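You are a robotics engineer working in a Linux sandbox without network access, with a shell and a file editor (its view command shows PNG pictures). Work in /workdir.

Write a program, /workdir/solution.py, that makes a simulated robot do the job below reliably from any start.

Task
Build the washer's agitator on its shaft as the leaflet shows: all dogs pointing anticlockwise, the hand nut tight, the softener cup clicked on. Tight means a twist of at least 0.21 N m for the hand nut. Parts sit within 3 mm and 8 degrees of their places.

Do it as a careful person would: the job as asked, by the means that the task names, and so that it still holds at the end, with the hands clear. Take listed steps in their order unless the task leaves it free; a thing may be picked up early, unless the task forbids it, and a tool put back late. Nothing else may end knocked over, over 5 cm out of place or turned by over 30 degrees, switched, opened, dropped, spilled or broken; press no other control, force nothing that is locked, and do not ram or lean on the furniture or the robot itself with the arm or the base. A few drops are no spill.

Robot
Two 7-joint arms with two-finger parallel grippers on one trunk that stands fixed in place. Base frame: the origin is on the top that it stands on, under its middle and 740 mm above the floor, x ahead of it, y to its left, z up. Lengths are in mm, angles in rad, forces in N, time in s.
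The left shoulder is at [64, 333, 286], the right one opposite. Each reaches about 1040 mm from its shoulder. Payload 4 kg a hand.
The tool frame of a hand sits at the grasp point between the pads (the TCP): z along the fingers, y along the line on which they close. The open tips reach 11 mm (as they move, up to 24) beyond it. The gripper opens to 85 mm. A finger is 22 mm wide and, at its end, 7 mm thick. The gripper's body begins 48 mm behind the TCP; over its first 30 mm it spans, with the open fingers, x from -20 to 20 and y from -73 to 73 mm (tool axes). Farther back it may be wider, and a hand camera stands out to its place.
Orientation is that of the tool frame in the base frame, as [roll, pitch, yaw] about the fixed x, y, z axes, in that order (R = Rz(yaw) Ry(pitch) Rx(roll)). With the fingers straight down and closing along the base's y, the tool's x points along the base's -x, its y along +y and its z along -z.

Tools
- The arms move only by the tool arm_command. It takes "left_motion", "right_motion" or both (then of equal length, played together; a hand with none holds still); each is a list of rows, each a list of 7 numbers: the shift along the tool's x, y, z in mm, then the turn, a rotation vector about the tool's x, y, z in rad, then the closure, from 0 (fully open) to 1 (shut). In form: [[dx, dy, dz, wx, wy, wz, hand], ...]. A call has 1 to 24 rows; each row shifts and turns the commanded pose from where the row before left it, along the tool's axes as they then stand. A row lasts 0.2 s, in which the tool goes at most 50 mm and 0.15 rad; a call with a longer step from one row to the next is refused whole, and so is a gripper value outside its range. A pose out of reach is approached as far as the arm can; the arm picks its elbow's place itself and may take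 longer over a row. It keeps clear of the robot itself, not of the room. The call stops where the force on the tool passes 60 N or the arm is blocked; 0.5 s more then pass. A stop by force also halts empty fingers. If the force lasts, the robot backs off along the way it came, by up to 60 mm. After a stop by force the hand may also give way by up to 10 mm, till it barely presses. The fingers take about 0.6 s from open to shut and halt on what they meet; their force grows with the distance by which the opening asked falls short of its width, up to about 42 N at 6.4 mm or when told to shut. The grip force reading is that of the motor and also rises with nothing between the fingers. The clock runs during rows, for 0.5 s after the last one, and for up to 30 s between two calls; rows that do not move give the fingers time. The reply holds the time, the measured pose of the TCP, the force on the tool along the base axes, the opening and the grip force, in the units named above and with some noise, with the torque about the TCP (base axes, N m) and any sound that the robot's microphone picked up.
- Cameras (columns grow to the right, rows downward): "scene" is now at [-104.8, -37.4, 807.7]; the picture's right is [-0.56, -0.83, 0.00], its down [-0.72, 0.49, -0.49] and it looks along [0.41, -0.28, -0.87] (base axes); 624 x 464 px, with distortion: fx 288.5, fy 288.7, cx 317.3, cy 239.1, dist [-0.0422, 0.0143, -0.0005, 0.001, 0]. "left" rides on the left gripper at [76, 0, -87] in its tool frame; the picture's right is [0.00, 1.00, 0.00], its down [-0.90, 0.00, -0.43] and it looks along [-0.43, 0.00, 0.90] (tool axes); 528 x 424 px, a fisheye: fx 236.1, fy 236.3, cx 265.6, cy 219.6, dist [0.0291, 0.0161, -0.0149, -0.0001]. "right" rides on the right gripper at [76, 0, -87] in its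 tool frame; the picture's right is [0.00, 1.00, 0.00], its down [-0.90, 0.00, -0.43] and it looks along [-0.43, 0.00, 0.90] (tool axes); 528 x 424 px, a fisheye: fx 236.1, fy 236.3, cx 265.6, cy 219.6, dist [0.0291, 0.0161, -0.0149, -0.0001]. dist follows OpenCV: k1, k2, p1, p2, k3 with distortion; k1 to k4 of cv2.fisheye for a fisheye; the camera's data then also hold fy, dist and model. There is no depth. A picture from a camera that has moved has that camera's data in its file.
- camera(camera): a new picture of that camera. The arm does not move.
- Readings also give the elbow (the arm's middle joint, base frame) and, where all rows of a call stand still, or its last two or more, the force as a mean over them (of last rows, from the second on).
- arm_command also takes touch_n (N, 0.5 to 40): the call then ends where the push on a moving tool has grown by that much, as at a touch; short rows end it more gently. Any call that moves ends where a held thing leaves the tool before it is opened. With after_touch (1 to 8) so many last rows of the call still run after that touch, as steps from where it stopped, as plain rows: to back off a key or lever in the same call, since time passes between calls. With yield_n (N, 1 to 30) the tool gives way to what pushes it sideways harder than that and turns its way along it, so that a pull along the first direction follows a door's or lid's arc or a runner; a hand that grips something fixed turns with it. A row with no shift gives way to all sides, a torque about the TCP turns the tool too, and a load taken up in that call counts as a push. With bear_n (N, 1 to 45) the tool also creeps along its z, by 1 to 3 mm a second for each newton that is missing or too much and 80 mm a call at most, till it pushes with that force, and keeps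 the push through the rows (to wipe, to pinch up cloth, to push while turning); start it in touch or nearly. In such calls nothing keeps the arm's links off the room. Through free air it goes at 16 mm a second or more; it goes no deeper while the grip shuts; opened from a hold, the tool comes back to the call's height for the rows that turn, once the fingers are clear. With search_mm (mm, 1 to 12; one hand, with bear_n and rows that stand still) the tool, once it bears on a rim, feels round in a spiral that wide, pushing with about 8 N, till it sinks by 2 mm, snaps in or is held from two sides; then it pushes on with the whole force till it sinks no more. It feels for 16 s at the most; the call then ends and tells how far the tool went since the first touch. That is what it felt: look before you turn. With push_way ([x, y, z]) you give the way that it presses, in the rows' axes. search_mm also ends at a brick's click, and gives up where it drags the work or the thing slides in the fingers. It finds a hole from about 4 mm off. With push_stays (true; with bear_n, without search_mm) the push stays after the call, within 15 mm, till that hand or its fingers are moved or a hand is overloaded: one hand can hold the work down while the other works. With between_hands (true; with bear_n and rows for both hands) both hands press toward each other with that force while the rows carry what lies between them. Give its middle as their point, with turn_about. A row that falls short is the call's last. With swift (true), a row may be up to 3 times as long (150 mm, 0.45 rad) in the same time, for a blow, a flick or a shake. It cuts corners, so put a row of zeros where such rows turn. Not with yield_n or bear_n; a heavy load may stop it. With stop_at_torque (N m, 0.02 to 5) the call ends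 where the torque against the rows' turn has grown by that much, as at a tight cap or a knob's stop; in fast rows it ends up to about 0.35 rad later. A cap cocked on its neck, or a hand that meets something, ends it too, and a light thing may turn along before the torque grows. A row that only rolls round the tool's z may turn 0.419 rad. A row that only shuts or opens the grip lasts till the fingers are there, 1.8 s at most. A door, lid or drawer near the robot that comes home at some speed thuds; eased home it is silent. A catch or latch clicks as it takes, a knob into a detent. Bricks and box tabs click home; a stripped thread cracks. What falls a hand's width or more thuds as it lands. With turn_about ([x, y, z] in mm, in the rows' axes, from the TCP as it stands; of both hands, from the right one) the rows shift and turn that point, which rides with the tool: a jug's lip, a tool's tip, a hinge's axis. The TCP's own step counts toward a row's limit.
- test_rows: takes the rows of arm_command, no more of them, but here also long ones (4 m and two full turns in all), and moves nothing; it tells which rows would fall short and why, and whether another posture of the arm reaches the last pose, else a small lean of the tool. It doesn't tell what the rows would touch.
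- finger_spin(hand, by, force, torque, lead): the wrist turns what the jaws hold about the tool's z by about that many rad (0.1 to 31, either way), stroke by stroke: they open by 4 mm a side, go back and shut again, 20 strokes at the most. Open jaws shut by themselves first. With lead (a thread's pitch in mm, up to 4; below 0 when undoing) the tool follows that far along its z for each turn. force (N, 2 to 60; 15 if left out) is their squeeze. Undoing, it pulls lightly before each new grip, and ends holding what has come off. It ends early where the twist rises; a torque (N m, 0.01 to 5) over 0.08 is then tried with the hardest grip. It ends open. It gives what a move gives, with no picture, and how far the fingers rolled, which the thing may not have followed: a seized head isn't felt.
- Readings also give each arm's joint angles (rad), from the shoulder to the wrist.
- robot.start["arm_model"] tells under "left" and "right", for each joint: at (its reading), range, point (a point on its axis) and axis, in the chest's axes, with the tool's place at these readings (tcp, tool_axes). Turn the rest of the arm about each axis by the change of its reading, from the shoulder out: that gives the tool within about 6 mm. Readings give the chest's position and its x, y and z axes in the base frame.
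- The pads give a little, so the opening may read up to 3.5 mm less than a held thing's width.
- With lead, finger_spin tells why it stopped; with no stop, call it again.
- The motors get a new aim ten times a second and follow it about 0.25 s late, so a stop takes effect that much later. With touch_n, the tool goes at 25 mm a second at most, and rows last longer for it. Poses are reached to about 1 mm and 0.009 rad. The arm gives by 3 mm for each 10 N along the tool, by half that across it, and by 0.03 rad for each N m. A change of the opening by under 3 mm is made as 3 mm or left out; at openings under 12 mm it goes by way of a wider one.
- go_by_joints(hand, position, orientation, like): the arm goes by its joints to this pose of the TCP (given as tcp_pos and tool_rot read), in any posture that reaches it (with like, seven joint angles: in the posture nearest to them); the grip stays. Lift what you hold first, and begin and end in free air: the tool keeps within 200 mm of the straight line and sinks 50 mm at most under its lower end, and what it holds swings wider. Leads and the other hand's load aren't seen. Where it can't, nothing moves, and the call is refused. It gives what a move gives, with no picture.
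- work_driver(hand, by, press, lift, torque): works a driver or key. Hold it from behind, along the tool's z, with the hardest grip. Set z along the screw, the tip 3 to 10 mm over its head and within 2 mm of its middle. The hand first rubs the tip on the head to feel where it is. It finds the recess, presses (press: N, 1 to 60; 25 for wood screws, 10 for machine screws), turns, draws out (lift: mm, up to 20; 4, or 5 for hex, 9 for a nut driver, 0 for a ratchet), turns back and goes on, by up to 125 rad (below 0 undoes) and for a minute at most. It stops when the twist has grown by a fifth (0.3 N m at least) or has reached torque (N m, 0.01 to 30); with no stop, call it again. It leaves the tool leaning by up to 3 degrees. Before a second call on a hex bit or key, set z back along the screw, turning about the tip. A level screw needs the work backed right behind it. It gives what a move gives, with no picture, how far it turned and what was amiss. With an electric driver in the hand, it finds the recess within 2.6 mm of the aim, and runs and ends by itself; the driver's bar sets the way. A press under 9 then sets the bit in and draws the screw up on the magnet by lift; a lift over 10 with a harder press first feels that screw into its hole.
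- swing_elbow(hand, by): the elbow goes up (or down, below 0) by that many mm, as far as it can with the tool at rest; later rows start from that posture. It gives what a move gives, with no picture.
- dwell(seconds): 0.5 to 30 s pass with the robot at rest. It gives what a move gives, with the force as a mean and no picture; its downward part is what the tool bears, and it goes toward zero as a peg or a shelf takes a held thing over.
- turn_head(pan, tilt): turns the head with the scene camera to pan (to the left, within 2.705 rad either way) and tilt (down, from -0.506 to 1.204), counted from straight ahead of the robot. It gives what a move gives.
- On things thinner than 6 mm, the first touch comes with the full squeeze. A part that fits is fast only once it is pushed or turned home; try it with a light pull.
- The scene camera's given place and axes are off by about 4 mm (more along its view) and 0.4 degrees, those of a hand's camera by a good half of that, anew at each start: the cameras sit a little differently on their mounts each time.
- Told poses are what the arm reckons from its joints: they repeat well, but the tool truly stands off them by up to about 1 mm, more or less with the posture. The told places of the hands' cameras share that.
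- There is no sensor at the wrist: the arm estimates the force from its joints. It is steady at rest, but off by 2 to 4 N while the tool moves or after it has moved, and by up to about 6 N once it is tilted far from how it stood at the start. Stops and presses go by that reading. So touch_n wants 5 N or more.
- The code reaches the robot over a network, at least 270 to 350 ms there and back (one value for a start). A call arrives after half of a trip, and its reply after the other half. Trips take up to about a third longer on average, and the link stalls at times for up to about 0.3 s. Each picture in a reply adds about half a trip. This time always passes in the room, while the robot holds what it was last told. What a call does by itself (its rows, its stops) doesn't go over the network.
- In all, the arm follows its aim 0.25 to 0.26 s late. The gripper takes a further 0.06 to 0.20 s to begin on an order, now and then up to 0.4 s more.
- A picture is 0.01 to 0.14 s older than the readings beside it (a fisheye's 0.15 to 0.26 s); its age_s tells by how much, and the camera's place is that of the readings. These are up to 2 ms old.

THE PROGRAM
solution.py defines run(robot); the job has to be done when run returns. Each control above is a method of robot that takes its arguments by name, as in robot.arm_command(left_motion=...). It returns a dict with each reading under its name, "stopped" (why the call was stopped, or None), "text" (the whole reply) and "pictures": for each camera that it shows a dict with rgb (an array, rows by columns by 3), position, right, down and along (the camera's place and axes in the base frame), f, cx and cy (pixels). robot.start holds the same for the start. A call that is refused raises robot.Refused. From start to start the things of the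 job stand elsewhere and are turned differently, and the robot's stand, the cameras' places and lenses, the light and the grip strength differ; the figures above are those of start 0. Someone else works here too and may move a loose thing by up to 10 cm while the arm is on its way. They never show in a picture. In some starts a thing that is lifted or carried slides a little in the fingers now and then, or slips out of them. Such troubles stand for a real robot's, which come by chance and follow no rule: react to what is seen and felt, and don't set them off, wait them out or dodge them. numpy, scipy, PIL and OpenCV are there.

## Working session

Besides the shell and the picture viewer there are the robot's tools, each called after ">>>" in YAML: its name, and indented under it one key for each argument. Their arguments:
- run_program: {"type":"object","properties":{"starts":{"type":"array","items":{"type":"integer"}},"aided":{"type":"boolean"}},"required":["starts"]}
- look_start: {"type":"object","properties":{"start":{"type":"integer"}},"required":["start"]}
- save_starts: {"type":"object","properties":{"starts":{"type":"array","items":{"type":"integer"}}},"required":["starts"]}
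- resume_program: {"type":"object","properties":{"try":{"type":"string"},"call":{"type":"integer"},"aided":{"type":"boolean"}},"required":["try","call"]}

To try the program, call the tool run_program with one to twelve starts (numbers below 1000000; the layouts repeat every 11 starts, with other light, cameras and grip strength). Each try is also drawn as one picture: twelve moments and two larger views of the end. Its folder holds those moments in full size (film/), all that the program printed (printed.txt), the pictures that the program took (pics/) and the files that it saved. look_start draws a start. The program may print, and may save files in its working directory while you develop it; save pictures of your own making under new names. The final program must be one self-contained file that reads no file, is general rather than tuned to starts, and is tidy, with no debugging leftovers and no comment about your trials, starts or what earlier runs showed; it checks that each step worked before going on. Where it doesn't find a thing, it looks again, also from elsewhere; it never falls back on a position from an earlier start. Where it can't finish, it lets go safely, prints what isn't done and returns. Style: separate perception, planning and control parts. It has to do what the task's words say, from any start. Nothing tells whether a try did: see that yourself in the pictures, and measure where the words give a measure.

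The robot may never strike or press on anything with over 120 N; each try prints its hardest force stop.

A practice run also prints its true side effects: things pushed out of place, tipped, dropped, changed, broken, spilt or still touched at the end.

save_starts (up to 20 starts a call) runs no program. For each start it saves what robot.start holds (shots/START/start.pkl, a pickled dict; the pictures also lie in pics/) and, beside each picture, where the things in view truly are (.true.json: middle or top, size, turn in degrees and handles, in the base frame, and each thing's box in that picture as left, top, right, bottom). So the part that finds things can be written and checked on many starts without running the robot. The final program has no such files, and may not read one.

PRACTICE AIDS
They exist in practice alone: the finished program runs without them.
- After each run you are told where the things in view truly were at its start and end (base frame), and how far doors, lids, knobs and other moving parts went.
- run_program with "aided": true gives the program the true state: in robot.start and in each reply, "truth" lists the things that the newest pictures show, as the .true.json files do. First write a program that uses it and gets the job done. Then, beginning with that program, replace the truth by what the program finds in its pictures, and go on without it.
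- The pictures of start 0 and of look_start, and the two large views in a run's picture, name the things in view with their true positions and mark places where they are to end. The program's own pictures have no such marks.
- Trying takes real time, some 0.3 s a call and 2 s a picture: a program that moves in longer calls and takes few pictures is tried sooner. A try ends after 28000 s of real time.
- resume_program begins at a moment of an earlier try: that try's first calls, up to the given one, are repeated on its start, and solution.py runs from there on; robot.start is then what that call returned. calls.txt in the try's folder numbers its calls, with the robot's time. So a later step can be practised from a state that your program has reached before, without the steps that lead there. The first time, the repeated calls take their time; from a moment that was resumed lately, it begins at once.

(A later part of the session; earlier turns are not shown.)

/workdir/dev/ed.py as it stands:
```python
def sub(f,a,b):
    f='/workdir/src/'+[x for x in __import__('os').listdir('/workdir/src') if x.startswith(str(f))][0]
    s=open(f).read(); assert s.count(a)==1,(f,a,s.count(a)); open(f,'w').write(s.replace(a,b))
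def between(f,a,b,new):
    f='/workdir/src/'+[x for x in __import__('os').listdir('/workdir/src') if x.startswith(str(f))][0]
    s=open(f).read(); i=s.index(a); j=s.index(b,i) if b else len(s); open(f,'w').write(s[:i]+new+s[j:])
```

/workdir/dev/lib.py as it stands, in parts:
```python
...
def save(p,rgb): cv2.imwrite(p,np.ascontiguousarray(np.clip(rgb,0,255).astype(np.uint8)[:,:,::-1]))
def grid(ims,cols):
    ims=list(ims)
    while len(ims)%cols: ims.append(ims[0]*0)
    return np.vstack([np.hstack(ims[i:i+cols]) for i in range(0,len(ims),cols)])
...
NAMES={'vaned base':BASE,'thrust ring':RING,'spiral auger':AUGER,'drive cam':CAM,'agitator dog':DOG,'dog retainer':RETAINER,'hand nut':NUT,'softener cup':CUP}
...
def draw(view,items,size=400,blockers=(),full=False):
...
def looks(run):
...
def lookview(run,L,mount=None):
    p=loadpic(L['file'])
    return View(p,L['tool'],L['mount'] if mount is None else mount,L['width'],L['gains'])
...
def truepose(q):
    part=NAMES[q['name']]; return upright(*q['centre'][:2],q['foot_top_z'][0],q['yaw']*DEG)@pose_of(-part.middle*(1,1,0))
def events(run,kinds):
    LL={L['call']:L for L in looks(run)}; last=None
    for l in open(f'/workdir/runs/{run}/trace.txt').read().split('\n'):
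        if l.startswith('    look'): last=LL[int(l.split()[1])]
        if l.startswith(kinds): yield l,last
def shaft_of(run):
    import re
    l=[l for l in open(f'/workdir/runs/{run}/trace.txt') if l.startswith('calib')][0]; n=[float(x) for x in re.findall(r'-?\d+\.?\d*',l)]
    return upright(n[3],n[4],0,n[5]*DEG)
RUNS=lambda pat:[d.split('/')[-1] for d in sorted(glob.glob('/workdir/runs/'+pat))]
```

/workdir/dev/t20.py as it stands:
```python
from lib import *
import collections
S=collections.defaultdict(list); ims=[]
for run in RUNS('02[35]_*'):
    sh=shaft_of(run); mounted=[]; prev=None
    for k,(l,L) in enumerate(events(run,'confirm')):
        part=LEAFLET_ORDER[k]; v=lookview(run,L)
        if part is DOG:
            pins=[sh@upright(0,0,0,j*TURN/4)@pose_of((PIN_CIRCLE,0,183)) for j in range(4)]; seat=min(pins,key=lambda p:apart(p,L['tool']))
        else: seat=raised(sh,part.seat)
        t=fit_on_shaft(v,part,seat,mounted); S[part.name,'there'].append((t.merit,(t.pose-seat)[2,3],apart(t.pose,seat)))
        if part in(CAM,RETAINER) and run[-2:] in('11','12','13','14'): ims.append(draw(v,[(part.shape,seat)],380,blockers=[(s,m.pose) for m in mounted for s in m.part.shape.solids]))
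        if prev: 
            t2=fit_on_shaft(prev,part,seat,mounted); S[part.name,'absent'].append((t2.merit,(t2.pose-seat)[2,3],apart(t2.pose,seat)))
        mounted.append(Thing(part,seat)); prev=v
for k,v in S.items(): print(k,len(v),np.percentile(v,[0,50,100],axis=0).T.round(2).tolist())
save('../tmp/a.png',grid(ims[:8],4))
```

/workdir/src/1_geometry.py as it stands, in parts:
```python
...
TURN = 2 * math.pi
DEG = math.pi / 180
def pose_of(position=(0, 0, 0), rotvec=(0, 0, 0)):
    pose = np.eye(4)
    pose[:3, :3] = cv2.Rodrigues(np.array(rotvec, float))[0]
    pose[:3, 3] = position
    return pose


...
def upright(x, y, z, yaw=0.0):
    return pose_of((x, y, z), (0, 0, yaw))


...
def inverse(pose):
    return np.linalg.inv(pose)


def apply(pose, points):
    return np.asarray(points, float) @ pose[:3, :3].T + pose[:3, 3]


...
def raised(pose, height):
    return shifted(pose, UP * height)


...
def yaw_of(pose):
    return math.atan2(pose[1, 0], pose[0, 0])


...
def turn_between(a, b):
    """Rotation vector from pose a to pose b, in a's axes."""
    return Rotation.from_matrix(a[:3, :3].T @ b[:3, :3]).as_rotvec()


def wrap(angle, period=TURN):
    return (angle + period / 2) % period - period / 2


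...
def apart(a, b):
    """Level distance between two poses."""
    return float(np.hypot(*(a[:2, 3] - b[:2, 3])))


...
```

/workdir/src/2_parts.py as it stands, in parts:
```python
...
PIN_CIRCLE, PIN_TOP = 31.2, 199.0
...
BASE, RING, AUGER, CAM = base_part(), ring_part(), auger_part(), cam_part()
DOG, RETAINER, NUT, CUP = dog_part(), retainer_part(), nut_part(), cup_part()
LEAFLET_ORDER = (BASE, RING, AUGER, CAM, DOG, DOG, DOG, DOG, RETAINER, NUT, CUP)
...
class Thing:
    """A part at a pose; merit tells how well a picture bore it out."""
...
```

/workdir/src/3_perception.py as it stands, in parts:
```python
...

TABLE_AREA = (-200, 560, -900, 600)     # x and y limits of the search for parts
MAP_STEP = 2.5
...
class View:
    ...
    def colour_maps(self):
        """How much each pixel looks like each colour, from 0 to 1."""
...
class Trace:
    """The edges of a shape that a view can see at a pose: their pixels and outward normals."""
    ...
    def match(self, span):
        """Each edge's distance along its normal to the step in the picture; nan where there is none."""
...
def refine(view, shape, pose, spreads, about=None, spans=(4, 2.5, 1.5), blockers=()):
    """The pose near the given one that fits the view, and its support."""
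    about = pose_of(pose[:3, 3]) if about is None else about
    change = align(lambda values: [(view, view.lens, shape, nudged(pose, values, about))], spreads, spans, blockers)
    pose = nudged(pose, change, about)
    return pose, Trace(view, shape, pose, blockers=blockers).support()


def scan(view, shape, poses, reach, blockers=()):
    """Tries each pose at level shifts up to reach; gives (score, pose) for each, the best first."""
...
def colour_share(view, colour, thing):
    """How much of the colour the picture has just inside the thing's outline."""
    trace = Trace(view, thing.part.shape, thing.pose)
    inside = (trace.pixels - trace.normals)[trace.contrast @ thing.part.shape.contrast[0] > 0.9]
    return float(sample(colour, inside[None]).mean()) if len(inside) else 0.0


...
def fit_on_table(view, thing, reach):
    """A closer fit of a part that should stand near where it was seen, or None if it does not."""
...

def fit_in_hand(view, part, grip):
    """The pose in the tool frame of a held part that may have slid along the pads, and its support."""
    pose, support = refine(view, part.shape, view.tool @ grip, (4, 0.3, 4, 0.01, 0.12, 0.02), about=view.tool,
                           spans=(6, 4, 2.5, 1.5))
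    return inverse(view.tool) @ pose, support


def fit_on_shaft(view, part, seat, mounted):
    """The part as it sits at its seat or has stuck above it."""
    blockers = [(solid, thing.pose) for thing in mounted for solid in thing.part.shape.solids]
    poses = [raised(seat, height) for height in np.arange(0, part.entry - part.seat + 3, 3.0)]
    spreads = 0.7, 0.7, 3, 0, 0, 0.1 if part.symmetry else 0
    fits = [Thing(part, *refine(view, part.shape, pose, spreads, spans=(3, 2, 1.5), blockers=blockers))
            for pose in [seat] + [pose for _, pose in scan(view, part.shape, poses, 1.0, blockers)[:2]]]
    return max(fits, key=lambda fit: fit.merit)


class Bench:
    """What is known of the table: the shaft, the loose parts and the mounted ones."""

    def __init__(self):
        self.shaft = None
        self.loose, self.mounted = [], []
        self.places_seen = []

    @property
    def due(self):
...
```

View /workdir/tmp/a.png

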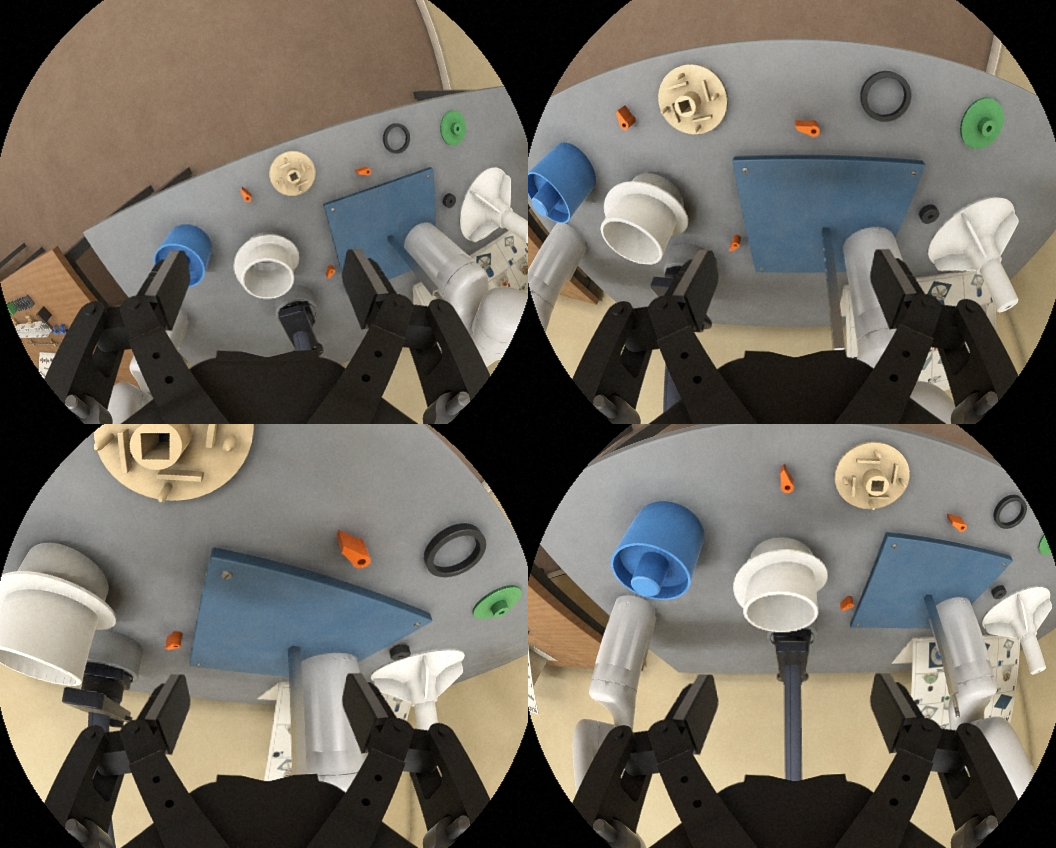

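```bash
cd /workdir/dev; cat > t22.py <<'E'
from lib import *
for run in RUNS('02[35]_*'):
    seen={}
    for L in looks(run):
        for q in L['truth'] or []:
            if q['name'] not in NAMES: seen.setdefault(q['name'],q)
    print(run,shaft_of(run)[:2,3],round(yaw_of(shaft_of(run))/DEG),[(k,q.get('centre'),q.get('size'),q.get('yaw')) for k,q in seen.items()])
E
python3 t22.py; cat ../runs/025_start21/printed.txt; grep -v '^    ' ../runs/025_start21/trace.txt | head -80
```

```text
023_start11 [ 199.72 -249.85] 0 [('leaflet', [-100.0, -586.0, 133.0], [420.0, 193.0, 265.0], 87.0)]
023_start12 [ 199.04 -251.06] 0 [('leaflet', [-108.0, -455.0, 133.0], [420.0, 193.0, 265.0], 88.0)]
023_start13 [ 199.9  -249.95] 0 [('leaflet', [-119.0, -517.0, 133.0], [420.0, 193.0, 265.0], 86.0)]
025_start13 [ 200.11 -249.97] 0 [('leaflet', [-119.0, -517.0, 133.0], [420.0, 193.0, 265.0], 86.0)]
025_start14 [ 199.97 -250.02] 0 [('leaflet', [-133.0, -518.0, 133.0], [420.0, 193.0, 265.0], 86.0)]
025_start16 [ 200.08 -249.9 ] 0 [('leaflet', [-140.0, -457.0, 133.0], [420.0, 193.0, 265.0], 86.0)]
025_start17 [ 200.14 -250.15] 0 [('leaflet', [-138.0, -404.0, 133.0], [420.0, 193.0, 265.0], 85.0)]
025_start18 [ 199.75 -250.14] 0 [('leaflet', [-126.0, -517.0, 133.0], [420.0, 193.0, 265.0], 87.0)]
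025_start19 [ 200.2 -250.5] 0 [('leaflet', [-101.0, -533.0, 133.0], [420.0, 193.0, 265.0], 89.0)]
025_start20 [ 200.46 -249.22] 0 [('leaflet', [-117.0, -458.0, 133.0], [420.0, 193.0, 265.0], 91.0)]
025_start21 [ 199.62 -250.23] 0 [('leaflet', [-115.0, -527.0, 133.0], [420.0, 193.0, 265.0], 92.0)]
Trying again: the arm did not get where it was sent.
Trying again: the arm did not get where it was sent.
The agitator is built.
calls 404
calibration [ 1.    1.33 -1.32] [ 199.62 -250.23] 0.01 0.87
map [('dog', [205.0, -101.0], 0.94), ('thrust ring', [395.0, -275.0], 0.9), ('auger', [140.0, -4.0], 0.99), ('dog', [282.0, 159.0], 1.0), ('dog', [359.0, 147.0], 0.88), ('hand nut', [272.0, -56.0], 1.0), ('softener cup', [120.0, 194.0], 0.88), ('drive cam', [363.0, -63.0], 0.9), ('dog', [261.0, 36.0], 1.0), ('vaned base', [188.0, -578.0], 1.0), ('retainer', [402.0, -518.0], 1.0)]
map [('dog', [205.0, -101.0], 0.94), ('thrust ring', [395.0, -275.0], 0.9), ('auger', [140.0, -4.0], 0.99), ('dog', [282.0, 159.0], 1.0), ('dog', [359.0, 147.0], 0.88), ('hand nut', [272.0, -56.0], 1.0), ('softener cup', [120.0, 194.0], 0.88), ('drive cam', [363.0, -63.0], 0.9), ('dog', [261.0, 36.0], 1.0), ('vaned base', [188.0, -578.0], 1.0), ('retainer', [402.0, -518.0], 1.0)]
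approach vaned base right [ 187.5 -578.5  174.3] -60 0.0 True
grip vaned base [ -0.24   0.49 174.2 ] -134.4 0.69 moved [-0.38 -0.06]
recheck [ 0.12 -0.13 -0.37] [0.  0.1 0. ] 0.66 0.86
lowered vaned base [-0.5 -0.3 -0.4] 11.6
confirm vaned base [ 0.   0.3 -0. ] 0.7 0.86
map [('dog', [205.0, -101.0], 0.94), ('thrust ring', [395.0, -275.0], 0.9), ('auger', [140.0, -4.0], 0.99), ('dog', [282.0, 159.0], 1.0), ('dog', [359.0, 147.0], 0.88), ('hand nut', [272.0, -56.0], 1.0), ('softener cup', [120.0, 194.0], 0.88), ('drive cam', [363.0, -63.0], 0.9), ('dog', [261.0, 36.0], 1.0), ('dog', [-194.0, -562.0], 0.76), ('retainer', [402.0, -518.0], 0.97)]
approach thrust ring right [ 394.5 -274.7   21.8] 15 0.1 True
grip thrust ring [-0.34  0.33 22.2 ] 15.0 0.9 moved [-0.31 -0.68]
recheck [ 0.07 -0.14  0.07] [ 0.  -0.6  0. ] 0.8 0.94
lowered thrust ring [ 0.3 -0.  75.3] 164.3
confirm thrust ring [-0.2  0.1 -0.4] 0.0 0.97
map [('dog', [205.0, -101.0], 0.94), ('auger', [140.0, -4.0], 0.99), ('dog', [282.0, 159.0], 1.0), ('dog', [359.0, 147.0], 0.88), ('softener cup', [120.0, 194.0], 0.88), ('dog', [-194.0, -562.0], 0.76), ('hand nut', [272.0, -56.0], 0.92), ('drive cam', [362.0, -60.0], 0.83), ('dog', [260.0, 38.0], 0.96), ('retainer', [402.0, -521.0], 1.0)]
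approach auger right [183.1 -15.2 100.4] 75 0.1 True
grip auger [ -0.58 -44.72  99.48] 75.1 0.78 moved [-0.49 -1.25]
SETBACK the arm did not get where it was sent
map [('dog', [-194.0, -562.0], 0.76), ('dog', [260.0, 38.0], 0.96), ('retainer', [402.0, -521.0], 1.0), ('softener cup', [120.0, 194.0], 0.96), ('dog', [282.0, 158.0], 0.9), ('dog', [360.0, 147.0], 0.89), ('dog', [206.0, -102.0], 1.0), ('hand nut', [273.0, -56.0], 1.0), ('drive cam', [365.0, -63.0], 0.97), ('auger', [143.0, -14.0], 0.97)]
approach auger right [185.8 -25.2 100.4] 75 0.1 True
grip auger [  0.47 -44.88  99.63] 74.8 0.77 moved [ 0.14 -0.02]
recheck [-0.1   0.24  5.02] [-0.1 -0.5  0. ] 0.23 0.82
SLID
lowered auger [ 0.4  0.1 -0.5] 96.5
confirm auger [ 0.7 -0.5  0.3] 0.0 0.97
map [('dog', [-194.0, -562.0], 0.76), ('dog', [260.0, 38.0], 0.96), ('retainer', [402.0, -521.0], 1.0), ('softener cup', [120.0, 194.0], 0.96), ('drive cam', [365.0, -63.0], 0.97), ('dog', [206.0, -102.0], 1.0), ('dog', [360.0, 147.0], 1.0), ('dog', [282.0, 159.0], 0.94), ('hand nut', [272.0, -57.0], 1.0)]
approach drive cam right [365.1 -63.2  37.7] 45 0.1 True
grip drive cam [-0.6   0.32 38.1 ] -32.4 0.8 moved [-0.06 -0.34]
recheck [ 0.4   0.12 -0.43] [-0.1  0.1 -0.2] 0.8 0.86
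lowered drive cam [-0.4 -0.3  0.1] 177.1
confirm drive cam [0.3 0.9 3.4] -0.3 0.92
map [('dog', [-194.0, -562.0], 0.76), ('retainer', [402.0, -521.0], 1.0), ('softener cup', [120.0, 194.0], 0.96), ('dog', [206.0, -102.0], 1.0), ('hand nut', [272.0, -57.0], 1.0), ('dog', [281.0, 159.0], 0.99), ('dog', [260.0, 37.0], 0.97), ('dog', [359.0, 147.0], 1.0)]
approach dog right [-197.4 -568.8   34.5] -119 0.3 True
SETBACK the arm did not get where it was sent
map [('dog', [-194.0, -562.0], 0.76), ('retainer', [402.0, -521.0], 1.0), ('softener cup', [120.0, 194.0], 0.96), ('dog', [206.0, -102.0], 1.0), ('hand nut', [272.0, -57.0], 1.0), ('dog', [281.0, 159.0], 0.99), ('dog', [260.0, 37.0], 0.97), ('dog', [359.0, 147.0], 1.0)]
approach dog right [361.8 140.5  34.5] 114 1.0 True
grip dog [ 0.13  0.18 35.1 ] 91.5 0.7 moved [0.46 0.1 ]
recheck [-3.46 -0.08  2.66] [ 0.1 -4.9 -0.3] 0.66 0.88
lowered dog [ 1.4 -0.2 14.4] 197.4
lowered dog [ 2.   0.6 14.4] 197.4
lowered dog [-0.3  0.8 -0.1] 182.9
confirm dog [0.8 0.7 1.5] 0.4 0.97
map [('dog', [-194.0, -562.0], 0.76), ('retainer', [402.0, -521.0], 1.0), ('softener cup', [120.0, 194.0], 0.96), ('dog', [206.0, -102.0], 1.0), ('hand nut', [272.0, -57.0], 1.0), ('dog', [282.0, 158.0], 1.0), ('dog', [260.0, 36.0], 1.0)]
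approach dog right [264.9  30.3  34.5] 129 1.2 True
grip dog [2.00e-02 1.70e-01 3.46e+01] 91.0 0.79 moved [0.32 0.17]
recheck [-0.08 -0.03  0.58] [ 0.1  0.7 -0.2] 0.79 0.83
lowered dog [ 0.6  0.2 -0.3] 182.7
confirm dog [0.  0.9 0.4] 0.4 0.97
map [('dog', [-194.0, -562.0], 0.76), ('retainer', [402.0, -521.0], 1.0), ('softener cup', [120.0, 194.0], 0.96), ('hand nut', [272.0, -57.0], 1.0), ('dog', [282.0, 158.0], 1.0), ('dog', [206.0, -102.0], 1.0)]
approach dog right [287.8 153.9  34.5] 146 1.4 True
grip dog [4.90e-01 2.00e-02 3.52e+01] 92.6 0.83 moved [-0.1   0.01]
recheck [-1.83  0.02  1.16] [ 0.  -3.2 -0.6] 0.7 0.77
lowered dog [-0.   0.9 -0.5] 182.5
confirm dog [0.  0.1 0.8] 0.2 0.95
map [('dog', [-194.0, -562.0], 0.76), ('softener cup', [120.0, 194.0], 0.96), ('hand nut', [272.0, -57.0], 1.0), ('dog', [206.0, -102.0], 1.0)]
approach dog right [ 213.  -101.8   34.5] 4 6.4 True
grip dog [-0.39  0.08 35.1 ] -90.0 1.0 moved [-0.53 -0.13]
recheck [-0.07 -0.    0.18] [ 0.   0.3 -0.2] 0.98 1.0
lowered dog [ 0.8  0.  -0.6] 182.4
confirm dog [ 0.  -0.3 -1. ] 1.8 0.98
map [('dog', [-194.0, -562.0], 0.76), ('softener cup', [120.0, 194.0], 0.96), ('hand nut', [272.0, -57.0], 1.0), ('retainer', [403.0, -521.0], 1.0)]
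approach retainer right [ 402.8 -520.5   29.7] -30 0.0 True
grip retainer [-0.79 -0.04 29.2 ] -30.0 0.8 moved [-0.42  0.11]
recheck [-0.03  0.03  0.73] [ 0. -1. -0.] 0.72 1.0
lowered retainer [-0.   0.2 14.3] 215.8
lowered retainer [ 0.1 -0.2 14.1] 215.6
lowered retainer [-0.6  0.7 14.1] 215.6
lowered retainer [-0.2 -0.5 -0.1] 201.4
confirm retainer [ 0.5 -0.7  0.6] 0.0 0.71
map [('dog', [-194.0, -562.0], 0.76), ('softener cup', [120.0, 194.0], 0.96), ('hand nut', [272.0, -57.0], 1.0)]
approach hand nut right [272.4 -56.5  27.7] 45 0.1 True
grip hand nut [-0.12  0.19 28.2 ] 44.9 1.0 moved [ 0.02 -0.69]
recheck [-0.11  0.02  0.14] [-0.  -0.4 -0. ] 1.0 0.96
lowered hand nut [-0.6 -0.4  7.2] 224.7
spin 17.453 False
spin 15.708 False
spin 4.904 True
confirm hand nut [0.1 0.5 0. ] 0.0 0.88
map [('dog', [-194.0, -562.0], 0.76), ('softener cup', [120.0, 194.0], 0.96)]
approach softener cup right [120.4 193.8  99.2] 60 0.4 True
```

```bash
cd /workdir/dev; python3 - <<'E'
from ed import *
sub(3,'TABLE_AREA = (-200, 560','TABLE_AREA = (-30, 560')
between(3,'def fit_in_hand','class Bench','''def fit_in_hand(view, part, grip):
    """The grip of a held part that has plainly slid down or turned between the pads, or else None."""
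    held = view.tool @ grip
    spreads = 0.4, 0.4, 2, 0, 0, 0.12 if part.symmetry else 0
    fits = [refine(view, part.shape, raised(held, -drop), spreads, spans=(3, 2, 1.5)) for drop in range(0, 13, 3)]
    pose, support = max(fits, key=lambda fit: fit[1])
    moved = held[2, 3] - pose[2, 3] > 2.5 or np.linalg.norm(turn_between(held, pose)) > 3 * DEG
    if moved and support > max(0.45, Trace(view, part.shape, held).support() + 0.1):
        return inverse(view.tool) @ pose
    return None


def fit_on_shaft(view, part, seats, mounted):
    """The part as it sits at one of its seats or has stuck above it."""
    blockers = [(solid, thing.pose) for thing in mounted if thing.part is not AUGER
                for solid in thing.part.shape.solids]
    turns = np.arange(-45, 45, 10) * DEG if part.symmetry else [0]
    poses = [seat @ upright(0, 0, height, turn) for seat in seats for turn in turns
             for height in np.arange(0, part.entry - part.seat + 3, 3.0)]
    spreads = 0.7, 0.7, 2, 0, 0, 0.1 if part.symmetry else 0
    fits = [Thing(part, *refine(view, part.shape, pose, spreads, spans=(3, 2, 1.5), blockers=blockers))
            for pose in [*seats, *(pose for _, pose in scan(view, part.shape, poses, 1.0, blockers)[:3])]]
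    return max(fits, key=lambda fit: fit.merit - 0.002 * (fit.pose[2, 3] - part.seat))


''')
E
cat > t23.py <<'E'
from lib import *
import re
# new fit_in_hand against true slides
for run in RUNS('02[035]_*'):
  try:
    for l,L in events(run,('grip','recheck')):
        if not L['truth']: continue
        T=L['tool']
        if l.startswith('grip'):
            nm=re.match(r'grip (.*?) \[',l)[1]; part=[p for p in LEAFLET_ORDER if p.name==nm][0]
            n=[float(x) for x in re.findall(r'-?\d+\.?\d*(?:e[-+]\d+)?',l)]
        qs=[q for q in L['truth'] if NAMES.get(q['name']) is part]
        if not qs: c0=None; continue
        q=min(qs,key=lambda q:np.linalg.norm(np.array(q['centre'])-T[:3,3]))
        c=apply(inverse(T),q['centre']); y=wrap(q['yaw']*DEG-yaw_of(T))/DEG
        v=lookview(run,L)
        if l.startswith('grip'):
            c0,y0=c,y; t=fit_on_table(v,Thing(part,truepose(q)),8); grip=inverse(T)@t.pose; continue
        if c0 is None: continue
        f=fit_in_hand(v,part,grip); slid=np.abs(c-c0).max()>2.5 or abs(wrap((y-y0)*DEG))>3*DEG
        if slid or f is not None: print(run,L['call'],nm,'true',(c-c0).round(1),round(y-y0),'fit',None if f is None else ((f-grip)[:3,3].round(1),round(wrap(yaw_of(T@f)-yaw_of(T@grip))/DEG,1)))
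  except FileNotFoundError: pass
E
python3 t23.py; sed -i 's/fit_on_shaft(v,part,seat,/fit_on_shaft(v,part,[seat],/; s/fit_on_shaft(prev,part,seat,/fit_on_shaft(prev,part,[seat],/; s/for m in mounted for s/for m in mounted if m.part is not AUGER for s/' t20.py; time python3 t20.py
```

```text
025_start14 173 dog true [-0.  -1.6 -0.2] -8 fit (array([-0.1, -0.1, -0.6]), -10.6)
025_start14 241 dog true [ 0.3  0.8 -0.2] -9 fit (array([-0.1,  0.1, -0. ]), -7.9)
025_start14 368 softener cup true [-0.4  0.2  4.6] -7 fit (array([0.1, 0. , 3.8]), 0.0)
025_start19 74 thrust ring true [ 0.8 -0.8  0.2] -4 fit None
025_start19 106 auger true [-0.1 -0.5  5.9] 0 fit (array([ 0.1, -0. ,  6.8]), 0.0)
025_start21 126 auger true [-0.5  0.6  4.9] 1 fit (array([0.3, 0.1, 5. ]), 0.0)
('vaned base', 'there') 11 [[0.8, 0.83, 0.9], [0.01, 0.8, 1.41], [0.2, 0.43, 0.8]]
('thrust ring', 'there') 11 [[0.93, 0.97, 0.98], [-0.47, -0.24, 3.16], [0.17, 0.31, 0.6]]
('thrust ring', 'absent') 11 [[0.28, 0.53, 0.56], [-0.64, -0.26, 18.02], [0.23, 0.81, 1.24]]
('auger', 'there') 11 [[0.77, 0.87, 0.97], [-0.31, 0.34, 1.64], [0.64, 0.95, 1.4]]
('auger', 'absent') 11 [[0.1, 0.14, 0.29], [-1.14, -0.13, 3.43], [0.17, 0.42, 1.6]]
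('drive cam', 'there') 10 [[0.78, 0.83, 0.89], [0.08, 1.04, 2.22], [0.07, 0.26, 1.0]]
('drive cam', 'absent') 10 [[0.25, 0.31, 0.35], [14.55, 14.84, 35.78], [0.57, 0.9, 1.24]]
('dog', 'there') 37 [[0.74, 0.94, 1.0], [-2.19, -1.04, 0.58], [0.08, 0.37, 1.31]]
('dog', 'absent') 37 [[0.2, 0.34, 0.64], [-1.72, 4.02, 18.54], [0.24, 1.3, 2.37]]
('retainer', 'there') 8 [[0.66, 0.69, 0.72], [0.09, 0.35, 1.43], [0.32, 0.42, 1.03]]
('retainer', 'absent') 8 [[0.14, 0.23, 0.3], [-1.55, 19.83, 26.35], [0.19, 0.85, 2.35]]
('hand nut', 'there') 8 [[0.87, 0.88, 0.89], [-0.43, 0.03, 1.68], [0.22, 0.55, 1.28]]
('hand nut', 'absent') 8 [[0.25, 0.29, 0.36], [1.05, 3.51, 5.23], [0.64, 1.08, 1.58]]
('softener cup', 'there') 8 [[0.77, 0.8, 0.83], [0.72, 0.91, 1.46], [0.31, 0.49, 0.68]]
('softener cup', 'absent') 8 [[0.07, 0.11, 0.16], [-0.91, 1.06, 9.84], [0.38, 1.2, 1.6]]
real	0m16.832s
user	0m16.928s
sys	0m0.096s
```

```bash
cd /workdir/dev; cat > t20.py <<'E'
from lib import *
import collections
S=collections.defaultdict(list); ims=[]
for run in RUNS('02[35]_*'):
    sh=shaft_of(run); mounted=[]; prev=None
    for k,(l,L) in enumerate(events(run,'confirm')):
        part=LEAFLET_ORDER[k]; v=lookview(run,L)
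        if part is DOG:
            pins=[sh@upright(0,0,0,j*TURN/4)@pose_of((PIN_CIRCLE,0,183)) for j in range(4)]; seat=min(pins,key=lambda p:apart(p,L['tool']))
        else: seat=raised(sh,part.seat)
        for tag,w in (('there',v),('absent',prev)):
            if w is None: continue
            t=fit_on_shaft(w,part,[seat],mounted); S[part.name,tag].append((t.merit,(t.pose-seat)[2,3],colour_share(w,w.colour_maps()[part.colour],t)))
            if part is DOG and (t.merit<.85 if tag=='there' else t.merit>.5): ims.append(draw(w,[(part.shape,t.pose)],300)); print(run,L['call'],tag,t.merit)
        mounted.append(Thing(part,seat)); prev=v
for k,v in S.items(): print(k,len(v),np.percentile(v,[0,50,100],axis=0).T.round(2).tolist())
save('../tmp/a.png',grid(ims[:8],4))
E
python3 t20.py
```

```text
023_start11 261 absent 0.625
023_start13 247 absent 0.5609756097560976
025_start13 235 absent 0.5106382978723404
025_start18 269 there 0.775
025_start20 201 absent 0.525
025_start21 258 there 0.7375
025_start21 290 absent 0.6428571428571429
('vaned base', 'there') 11 [[0.8, 0.83, 0.9], [0.01, 0.8, 1.41], [0.88, 0.92, 0.94]]
('thrust ring', 'there') 11 [[0.93, 0.97, 0.98], [-0.47, -0.24, 3.16], [0.32, 0.45, 0.48]]
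('thrust ring', 'absent') 11 [[0.28, 0.53, 0.56], [-0.64, -0.26, 18.02], [0.0, 0.0, 0.01]]
('auger', 'there') 11 [[0.77, 0.87, 0.97], [-0.31, 0.34, 1.64], [0.98, 1.0, 1.0]]
('auger', 'absent') 11 [[0.1, 0.14, 0.29], [-1.14, -0.13, 3.43], [0.5, 0.53, 0.59]]
('drive cam', 'there') 10 [[0.78, 0.83, 0.89], [0.08, 1.04, 2.22], [0.2, 0.28, 0.39]]
('drive cam', 'absent') 10 [[0.25, 0.31, 0.35], [14.55, 14.84, 35.78], [0.0, 0.01, 0.06]]
('dog', 'there') 37 [[0.74, 0.94, 1.0], [-2.19, -1.04, 0.58], [0.95, 1.0, 1.0]]
('dog', 'absent') 37 [[0.2, 0.34, 0.64], [-1.72, 4.02, 18.54], [0.0, 0.01, 0.11]]
('retainer', 'there') 8 [[0.66, 0.69, 0.72], [0.09, 0.35, 1.43], [0.83, 0.94, 0.95]]
('retainer', 'absent') 8 [[0.14, 0.23, 0.3], [-1.55, 19.83, 26.35], [0.0, 0.0, 0.0]]
('hand nut', 'there') 8 [[0.87, 0.88, 0.89], [-0.43, 0.03, 1.68], [0.4, 0.47, 0.53]]
('hand nut', 'absent') 8 [[0.25, 0.29, 0.36], [1.05, 3.51, 5.23], [0.0, 0.0, 0.01]]
('softener cup', 'there') 8 [[0.77, 0.8, 0.83], [0.72, 0.91, 1.46], [0.52, 0.57, 0.58]]
('softener cup', 'absent') 8 [[0.07, 0.11, 0.16], [-0.91, 1.06, 9.84], [0.01, 0.01, 0.02]]
```

View /workdir/tmp/a.png

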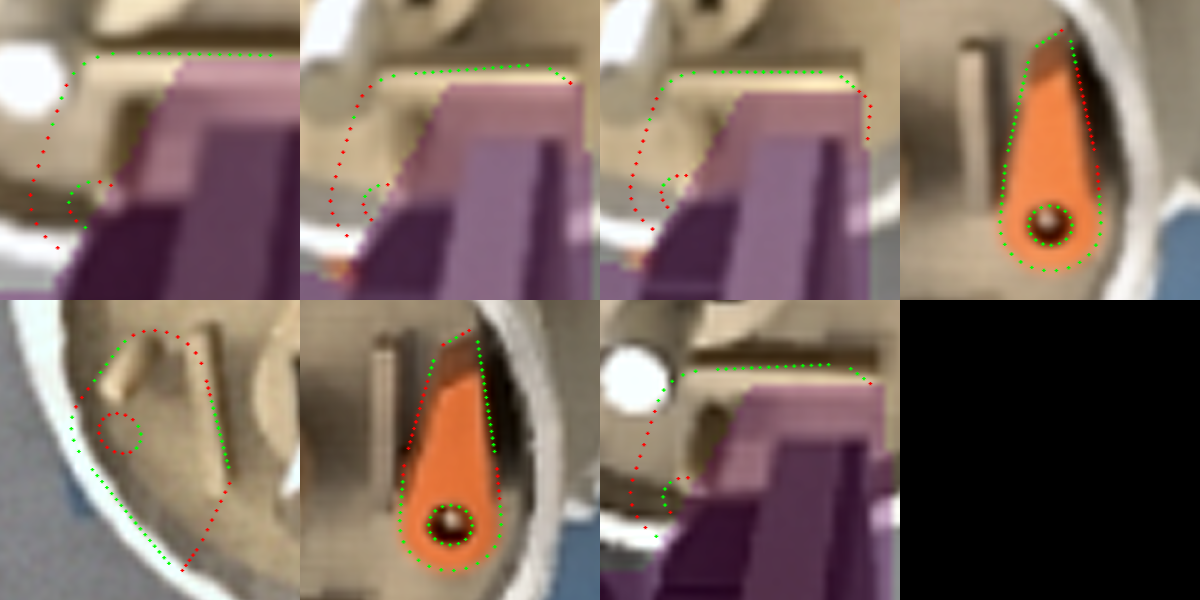

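```bash
cd /workdir; cat runs/02*/trace.txt | grep -o "stopped.*" | sed 's/[0-9.]\+/N/g' | sort | uniq -c | sort -rn | head; cat runs/02*/trace.txt | grep -o "heard: [a-z, ]*" | sort | uniq -c; sed -n '/approach dog/,/confirm dog/p' runs/025_start20/trace.txt | head -40 | cut -c1-220; sed -n '/grip hand nut/,$p' runs/025_start20/trace.txt | cut -c1-330
```

```text
   4694 stopped: the wrist has no room to roll
     34 stopped in row N (right hand): the force on the tool changed by as much as was asked; the commanded pose now l
     18 stopped in row N (right hand): the force on the tool changed by as much as was asked; the 
      8 stopped: the twist at the wrist rose to the torque asked for
      2 stopped in row N (right hand): the held thing left the tool; the commanded pose is now the measured one
      1 stopped on its way
      1 stopped in row N (right hand): the force on the tool passed its limit at N N (the readings are from after the
      1 stopped in row N (right hand): the force on the tool changed by as much as was asked; the commanded pose now 
      1 stopped in row N (right hand): the force on the tool changed by as much as was asked; the
      1 stopped in row N (left hand): the force on the tool changed by as much as was asked; the commanded pose now l
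      7 heard: snap
      1 heard: snap stops so far
      2 heard: thud stopped in row 
      1 heard: thud, thud, thud, thud
approach dog right [356.   99.5  34.5] 83 0.5 True
    149 r 272.6 [355.3, 99.4, 299.9] [-3.141, 0.0, 1.447] F [1.6, 0.2, -0.9] w 33.6 0.0 q [0.9, 0.5, -0.1, 1.2, 0.0, 1.4, 0.5] joints
    150 r 274.8 [355.3, 99.2, 299.8] [-3.14, 0.0, 1.445] F [1.4, 0.1, -0.8] w 24.8 0.3 q [0.9, 0.5, -0.1, 1.2, 0.0, 1.4, 0.5] 
    151 r 276.5 [356.4, 99.6, 134.6] [-3.14, 0.0, 1.445] F [1.5, 1.5, -0.8] w 24.8 0.1 q [0.9, 0.7, -0.0, 1.5, 0.0, 1.0, 0.5] 
    look 153
    154 r 280.0 [356.2, 99.5, 134.7] [3.141, 0.0, 1.445] F [1.1, 1.7, -0.6] w 24.8 0.0 q [0.9, 0.7, -0.0, 1.5, 0.0, 1.0, 0.5] 
    155 r 281.1 [355.6, 98.6, 134.8] [3.142, 0.0, 1.421] F [2.1, 2.0, -0.8] w 24.8 0.0 q [0.9, 0.7, -0.0, 1.5, 0.0, 1.0, 0.4] 
    156 r 285.1 [355.5, 98.4, 54.2] [-3.14, 0.002, 1.423] F [1.5, 1.0, 0.7] w 24.8 0.0 q [0.9, 0.8, -0.0, 1.6, 0.0, 0.8, 0.4] {'touch_n': 8.0}
    157 r 286.9 [355.7, 98.8, 34.7] [3.142, 0.0, 1.423] F [0.2, 2.1, -0.1] w 24.8 0.1 q [1.0, 0.8, -0.0, 1.6, 0.0, 0.8, 0.4] {'touch_n': 8.0}
    158 r 288.6 [355.6, 98.8, 34.9] [3.142, 0.0, 1.423] F [0.0, 1.9, 0.3] w 12.8 32.7 q [1.0, 0.8, -0.0, 1.6, 0.0, 0.8, 0.4] 
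    look 160
grip dog [-0.23 -0.13 34.8 ] 89.2 0.71 moved [-0.33 -0.21]
    161 r 291.7 [355.4, 98.4, 55.3] [3.142, 0.0, 1.423] F [0.7, 0.6, -0.6] w 12.8 32.6 q [1.0, 0.8, -0.0, 1.6, 0.0, 0.8, 0.4] 
    162 r 294.4 [356.0, 98.3, 300.9] [-3.14, 0.0, 1.423] F [0.8, -0.1, -0.7] w 12.8 32.7 q [0.9, 0.5, -0.0, 1.2, 0.0, 1.4, 0.4] 
    163 r 297.7 [290.6, -249.1, 299.9] [-3.138, 0.0, -0.014] F [1.8, 1.7, -0.7] w 12.8 32.4 q [0.3, -0.1, -0.0, 2.0, -0.0, 1.3, -0.3] joints
    164 r 299.3 [200.2, -280.8, 299.3] [-3.138, -0.002, -0.014] F [2.3, 0.9, -1.2] w 12.8 32.9 q [0.3, -0.4, -0.0, 2.2, -0.0, 1.4, -0.3] 
    look 166
recheck [-2.09  0.16  1.56] [-0.1 -3.1 -0.2] 0.6 0.67
    167 r 303.1 [200.2, -280.8, 237.4] [-3.14, 0.0, -0.014] F [0.8, -1.2, 0.4] w 12.8 32.7 q [0.3, -0.3, -0.0, 2.3, -0.0, 1.1, -0.3] 
    168 r 304.1 [200.4, -280.8, 237.7] [-3.138, 0.0, -0.014] F [0.7, -1.2, 0.4] w 12.8 32.6 q [0.3, -0.3, -0.0, 2.3, -0.0, 1.1, -0.3] 
    169 r 306.1 [201.0, -280.8, 218.0] [-3.138, 0.0, -0.014] F [0.2, -0.9, 4.7] w 12.8 33.2 q [0.3, -0.3, -0.0, 2.4, -0.0, 1.0, -0.3] {'touch_n': 12}
lowered dog [ 0.4 -0.1  0.2] 183.2
    170 r 308.0 [201.1, -281.1, 218.4] [-3.14, 0.0, -0.014] F [2.6, -2.4, -0.5] w 17.6 0.0 q [0.3, -0.3, -0.0, 2.4, -0.0, 1.0, -0.3] 
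    171 r 309.4 [200.4, -280.9, 275.7] [-3.138, -0.002, -0.014] F [2.5, 0.6, -1.2] w 18.0 0.0 q [0.3, -0.4, -0.0, 2.2, -0.0, 1.3, -0.3] 
    look 173
confirm dog [ 0.1  0.3 -1. ] 0.3 1.0
approach dog right [343.5 185.9  34.5] 124 1.1 True
    176 r 319.8 [343.1, 185.9, 299.3] [-3.138, 0.0, 2.164] F [1.4, 3.7, -0.5] w 18.0 0.0 q [1.1, 0.7, 0.0, 0.8, -0.0, 1.6, 1.1] joints
    177 r 321.6 [343.1, 185.7, 299.6] [-3.138, 0.0, 2.164] F [1.9, 3.6, -0.3] w 24.8 0.1 q [1.1, 0.7, 0.0, 0.8, -0.0, 1.6, 1.1] 
    178 r 323.2 [343.9, 185.9, 135.1] [-3.138, 0.0, 2.164] F [0.4, -1.5, -0.8] w 24.8 0.1 q [1.1, 0.8, 0.0, 1.2, -0.0, 1.1, 1.1] 
    look 180
    181 r 326.7 [343.4, 186.0, 134.9] [-3.138, 0.0, 2.164] F [0.6, -1.3, -1.2] w 24.8 0.2 q [1.1, 0.8, 0.0, 1.2, -0.0, 1.1, 1.1] 
    182 r 327.7 [343.4, 186.0, 134.8] [-3.138, 0.0, 2.173] F [0.9, -0.6, -1.5] w 24.8 0.1 q [1.1, 0.8, 0.0, 1.2, -0.0, 1.1, 1.1] 
    183 r 331.8 [343.6, 185.2, 54.4] [-3.138, 0.0, 2.173] F [2.6, 2.6, 0.7] w 24.8 0.0 q [1.1, 0.9, -0.0, 1.3, 0.0, 1.0, 1.1] {'touch_n': 8.0}
    184 r 333.7 [343.3, 185.0, 34.1] [-3.138, 0.0, 2.173] F [2.9, 2.0, -2.5] w 24.8 0.1 q [1.1, 0.9, -0.0, 1.3, 0.0, 0.9, 1.1] {'touch_n': 8.0}
    185 r 335.3 [343.4, 185.2, 34.6] [-3.138, 0.0, 2.173] F [2.8, 1.8, -2.1] w 12.8 33.4 q [1.1, 0.9, -0.0, 1.3, 0.0, 0.9, 1.1] 
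    look 187
grip dog [ 0.28  0.05 34.6 ] -89.8 0.93 moved [-0.1  -0.06]
    188 r 338.5 [342.9, 185.7, 54.8] [-3.138, 0.0, 2.173] F [1.6, 2.0, -3.0] w 12.8 32.9 q [1.1, 0.9, 0.0, 1.3, -0.0, 1.0, 1.1] 
    189 r 341.1 [342.8, 185.5, 299.9] [-3.138, 0.0, 2.173] F [0.7, 1.3, -1.0] w 12.8 33.1 q [1.1, 0.7, 0.0, 0.8, -0.0, 1.6, 1.1] 
grip hand nut [-0.37  0.07 27.7 ] 14.8 1.0 moved [-0.56 -0.37]
    322 r 555.0 [382.0, -207.8, 47.8] [-3.14, 0.001, 0.258] F [2.4, -0.3, -1.5] w 29.6 32.6 q [0.4, 0.5, -0.0, 2.2, 0.0, 0.4, -0.1] 
    323 r 557.9 [381.2, -208.3, 293.0] [-3.14, 0.001, 0.258] F [0.2, 1.0, -2.7] w 29.6 32.6 q [0.3, 0.1, -0.0, 1.8, 0.0, 1.2, -0.1] 
    324 r 559.5 [271.9, -207.8, 293.1] [-3.14, -0.002, 0.517] F [0.5, 1.4, -1.4] w 29.6 32.6 q [0.5, -0.1, -0.0, 2.0, -0.0, 1.2, 0.0] joints
    325 r 560.9 [201.0, -249.5, 292.5] [-3.14, -0.002, 0.515] F [1.4, 0.9, -1.5] w 29.6 33.2 q [0.5, -0.3, -0.0, 2.2, -0.0, 1.3, 0.0] 
    look 327
recheck [-0.06  0.03  0.18] [ 0.   0.4 -0. ] 1.0 1.0
    328 r 564.0 [200.5, -249.1, 262.4] [-3.14, 0.0, 0.515] F [0.6, 0.0, -2.1] w 29.6 32.8 q [0.5, -0.3, -0.0, 2.3, -0.0, 1.2, 0.0] 
    329 r 566.0 [200.3, -249.3, 252.8] [3.142, 0.002, 0.525] F [0.7, 0.4, 1.3] w 29.6 33.5 q [0.5, -0.3, -0.0, 2.3, -0.0, 1.2, 0.0] {'touch_n': 12} stopped in row 5 (right hand): the force on the tool changed by as much as was asked; the commanded pose now l
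lowered hand nut [-0.5 -0.3  7.6] 225.1
    330 r 567.4 [200.3, -249.3, 252.8] [3.142, 0.002, 0.525] F [-0.9, -2.1, 4.4] w 29.6 32.6 q [0.5, -0.3, -0.0, 2.3, -0.0, 1.2, 0.0] {'bear_n': 5}
    331 r 632.6 [199.9, -249.9, 250.8] [3.134, 0.0, 1.917] F [2.4, 2.7, -0.7] w 44.8 0.0 q [-1.8, -1.1, -0.5, 2.3, -0.5, 1.9, -3.0] spin fingers rolled: 17.453 strokes: 6
spin 17.453 False
    332 r 633.7 [199.7, -248.5, 249.8] [3.141, 0.005, 1.916] F [2.4, 1.9, -0.2] w 44.8 0.0 q [-1.8, -1.1, -0.5, 2.3, -0.5, 1.9, -3.0] 
    333 r 705.7 [200.3, -250.7, 249.1] [3.138, -0.005, 1.911] F [2.2, 0.3, -2.6] w 44.8 0.0 q [-1.8, -1.1, -0.5, 2.3, -0.5, 1.9, -3.0] spin fingers rolled: 15.708 strokes: 6
spin 15.708 False
    334 r 706.8 [200.2, -249.2, 245.9] [-3.138, 0.0, 1.911] F [1.1, 0.4, -2.0] w 44.8 0.1 q [-1.8, -1.1, -0.5, 2.3, -0.5, 1.9, -3.0] 
    335 r 745.8 [200.7, -250.0, 245.5] [3.14, -0.005, -2.407] F [1.9, -1.3, 0.0] w 44.8 0.1 q [-1.1, -0.7, -0.8, 2.3, -0.5, 1.4, -1.9] spin fingers rolled: 5.219 strokes: 4 stopped: the twist at the wrist rose to the torque asked for
spin 5.219 True
    336 r 746.8 [199.9, -249.5, 245.6] [3.138, 0.003, -2.407] F [1.6, -1.0, -0.3] w 44.8 0.1 q [-1.1, -0.7, -0.8, 2.3, -0.5, 1.4, -1.9] 
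    337 r 748.4 [199.7, -249.2, 290.9] [3.138, 0.005, -2.405] F [-0.1, 0.5, -1.2] w 44.8 0.0 q [-1.1, -0.7, -0.7, 2.2, -0.4, 1.5, -1.9] 
    look 339
confirm hand nut [ 0.2 -0.6  0.4] 0.0 0.88
    340 r 751.3 [199.7, -249.3, 295.4] [3.138, 0.004, -2.407] F [0.7, 1.0, -2.2] w 44.8 0.0 q [-1.1, -0.7, -0.7, 2.1, -0.4, 1.6, -1.9] 
    341 r 752.6 [272.0, -207.6, 295.8] [3.136, -0.002, -2.407] F [0.5, 1.9, -0.2] w 44.8 0.0 q [-1.3, -0.6, -1.0, 2.0, -0.5, 1.5, -2.0] 
map [('dog', [-155.0, -356.0], 0.7), ('softener cup', [180.0, 171.0], 0.86)]
approach softener cup right [179.8 170.7  99.2] 75 0.0 True
    342 r 760.3 [179.9, 170.8, 363.8] [-3.14, 0.002, 1.313] F [1.6, 0.0, 0.1] w 44.8 0.0 q [1.3, 0.5, -0.0, 1.0, 0.0, 1.6, -0.0] joints
    343 r 761.7 [179.9, 170.6, 363.9] [-3.14, 0.002, 1.313] F [1.6, -0.1, 0.1] w 51.6 0.1 q [1.3, 0.5, -0.0, 1.0, 0.0, 1.6, -0.0] 
    344 r 763.4 [180.3, 171.1, 199.2] [-3.14, 0.002, 1.311] F [1.2, 1.0, 0.3] w 51.6 0.1 q [1.3, 0.6, -0.0, 1.4, 0.0, 1.1, -0.0] 
    look 346
    347 r 766.7 [180.0, 171.0, 199.2] [-3.14, 0.002, 1.313] F [1.1, 0.8, -0.1] w 51.6 0.0 q [1.3, 0.6, -0.0, 1.4, 0.0, 1.1, -0.0] 
    348 r 767.8 [180.0, 171.0, 199.2] [-3.14, 0.002, 1.313] F [0.8, 0.9, 0.2] w 51.6 0.0 q [1.3, 0.6, -0.0, 1.4, 0.0, 1.1, -0.0] 
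    349 r 771.4 [180.6, 170.5, 132.0] [-3.14, 0.002, 1.311] F [0.8, 1.0, -0.2] w 51.6 0.1 q [1.3, 0.7, -0.0, 1.5, 0.0, 1.0, -0.0] {'touch_n': 8.0}
    350 r 774.2 [180.3, 169.9, 99.0] [-3.14, 0.002, 1.311] F [-0.3, 0.8, 0.4] w 51.6 0.0 q [1.3, 0.7, -0.0, 1.6, 0.0, 0.9, -0.0] {'touch_n': 8.0}
    351 r 775.9 [180.4, 170.1, 99.1] [-3.14, 0.002, 1.311] F [0.0, 1.1, 0.2] w 36.8 32.4 q [1.3, 0.7, -0.0, 1.6, 0.0, 0.9, -0.0] 
    look 353
grip softener cup [ 0.4  0.2 99.1] 75.1 0.73 moved [ 0.3  -0.22]
    354 r 778.9 [180.1, 170.9, 118.7] [-3.14, 0.002, 1.311] F [1.4, 0.1, -2.7] w 36.8 32.9 q [1.3, 0.7, -0.0, 1.5, 0.0, 0.9, -0.0] 
    355 r 781.6 [180.1, 170.1, 363.7] [-3.14, 0.002, 1.312] F [2.1, 0.9, -2.9] w 36.8 32.9 q [1.3, 0.5, -0.0, 1.0, 0.0, 1.6, -0.0] 
    356 r 784.7 [272.2, -207.6, 363.9] [-3.138, 0.007, 0.529] F [2.4, 0.1, -0.4] w 36.8 32.4 q [0.5, -0.2, 0.0, 1.8, -0.0, 1.5, 0.0] joints
    357 r 786.1 [200.1, -249.1, 363.7] [-3.138, 0.002, 0.529] F [1.5, -1.0, -1.3] w 36.8 32.8 q [0.5, -0.4, 0.0, 2.0, -0.0, 1.6, 0.0] 
    look 359
recheck [-0.06 -0.01 -0.  ] [0. 0. 0.] 0.73 0.86
    360 r 789.8 [200.4, -249.3, 293.5] [-3.138, 0.004, 0.529] F [2.6, 0.6, -0.8] w 36.8 32.8 q [0.5, -0.3, 0.0, 2.2, -0.0, 1.3, 0.0] 
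    361 r 791.6 [200.6, -249.3, 284.6] [-3.141, 0.003, 0.529] F [1.9, -1.2, 7.2] w 36.8 32.9 q [0.5, -0.3, -0.0, 2.2, -0.0, 1.3, 0.0] {'touch_n': 12}
lowered softener cup [ 0.3 -0.1  1.5] 185.5
    362 r 794.0 [201.6, -249.0, 283.4] [-3.141, -0.002, 0.529] F [-0.2, -1.9, 20.3] w 36.8 32.9 q [0.5, -0.3, -0.0, 2.2, -0.0, 1.3, 0.0] {'bear_n': 22} heard: snap
    363 r 795.2 [201.0, -249.5, 283.7] [-3.141, -0.005, 0.529] F [1.1, 1.5, 0.5] w 36.8 33.1 q [0.5, -0.3, -0.0, 2.2, -0.0, 1.3, 0.0] {'touch_n': 8.0} stopped in row 2 (right hand): the force on the tool changed by as much as was asked; the commanded pose now l
    364 r 796.7 [200.0, -248.9, 283.4] [3.138, 0.004, 0.529] F [1.7, 1.3, -0.3] w 45.6 0.0 q [0.5, -0.3, -0.0, 2.2, -0.0, 1.3, 0.0] 
    365 r 798.2 [199.8, -249.4, 328.3] [3.14, 0.002, 0.529] F [-0.6, 0.8, -3.3] w 45.6 0.1 q [0.5, -0.4, -0.0, 2.1, -0.0, 1.4, 0.0] 
    look 367
confirm softener cup [ 0.1 -0.7  1.5] 0.0 0.82
    368 r 801.4 [199.8, -249.4, 328.5] [3.138, 0.004, 0.529] F [0.4, 0.7, -3.0] w 45.6 0.0 q [0.5, -0.4, -0.0, 2.1, -0.0, 1.4, 0.0] 
    369 r 802.8 [271.6, -208.2, 328.3] [3.141, 0.003, 0.529] F [-1.0, 0.3, -3.7] w 45.6 0.1 q [0.5, -0.1, -0.0, 1.9, -0.0, 1.4, 0.0] 
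    370 r 807.0 [330.3, -579.9, 420.1] [-3.14, 0.0, -0.789] F [1.4, 0.7, -0.7] w 45.6 0.0 q [-0.7, 0.1, 0.0, 1.4, -0.0, 1.7, -0.0] joints
```

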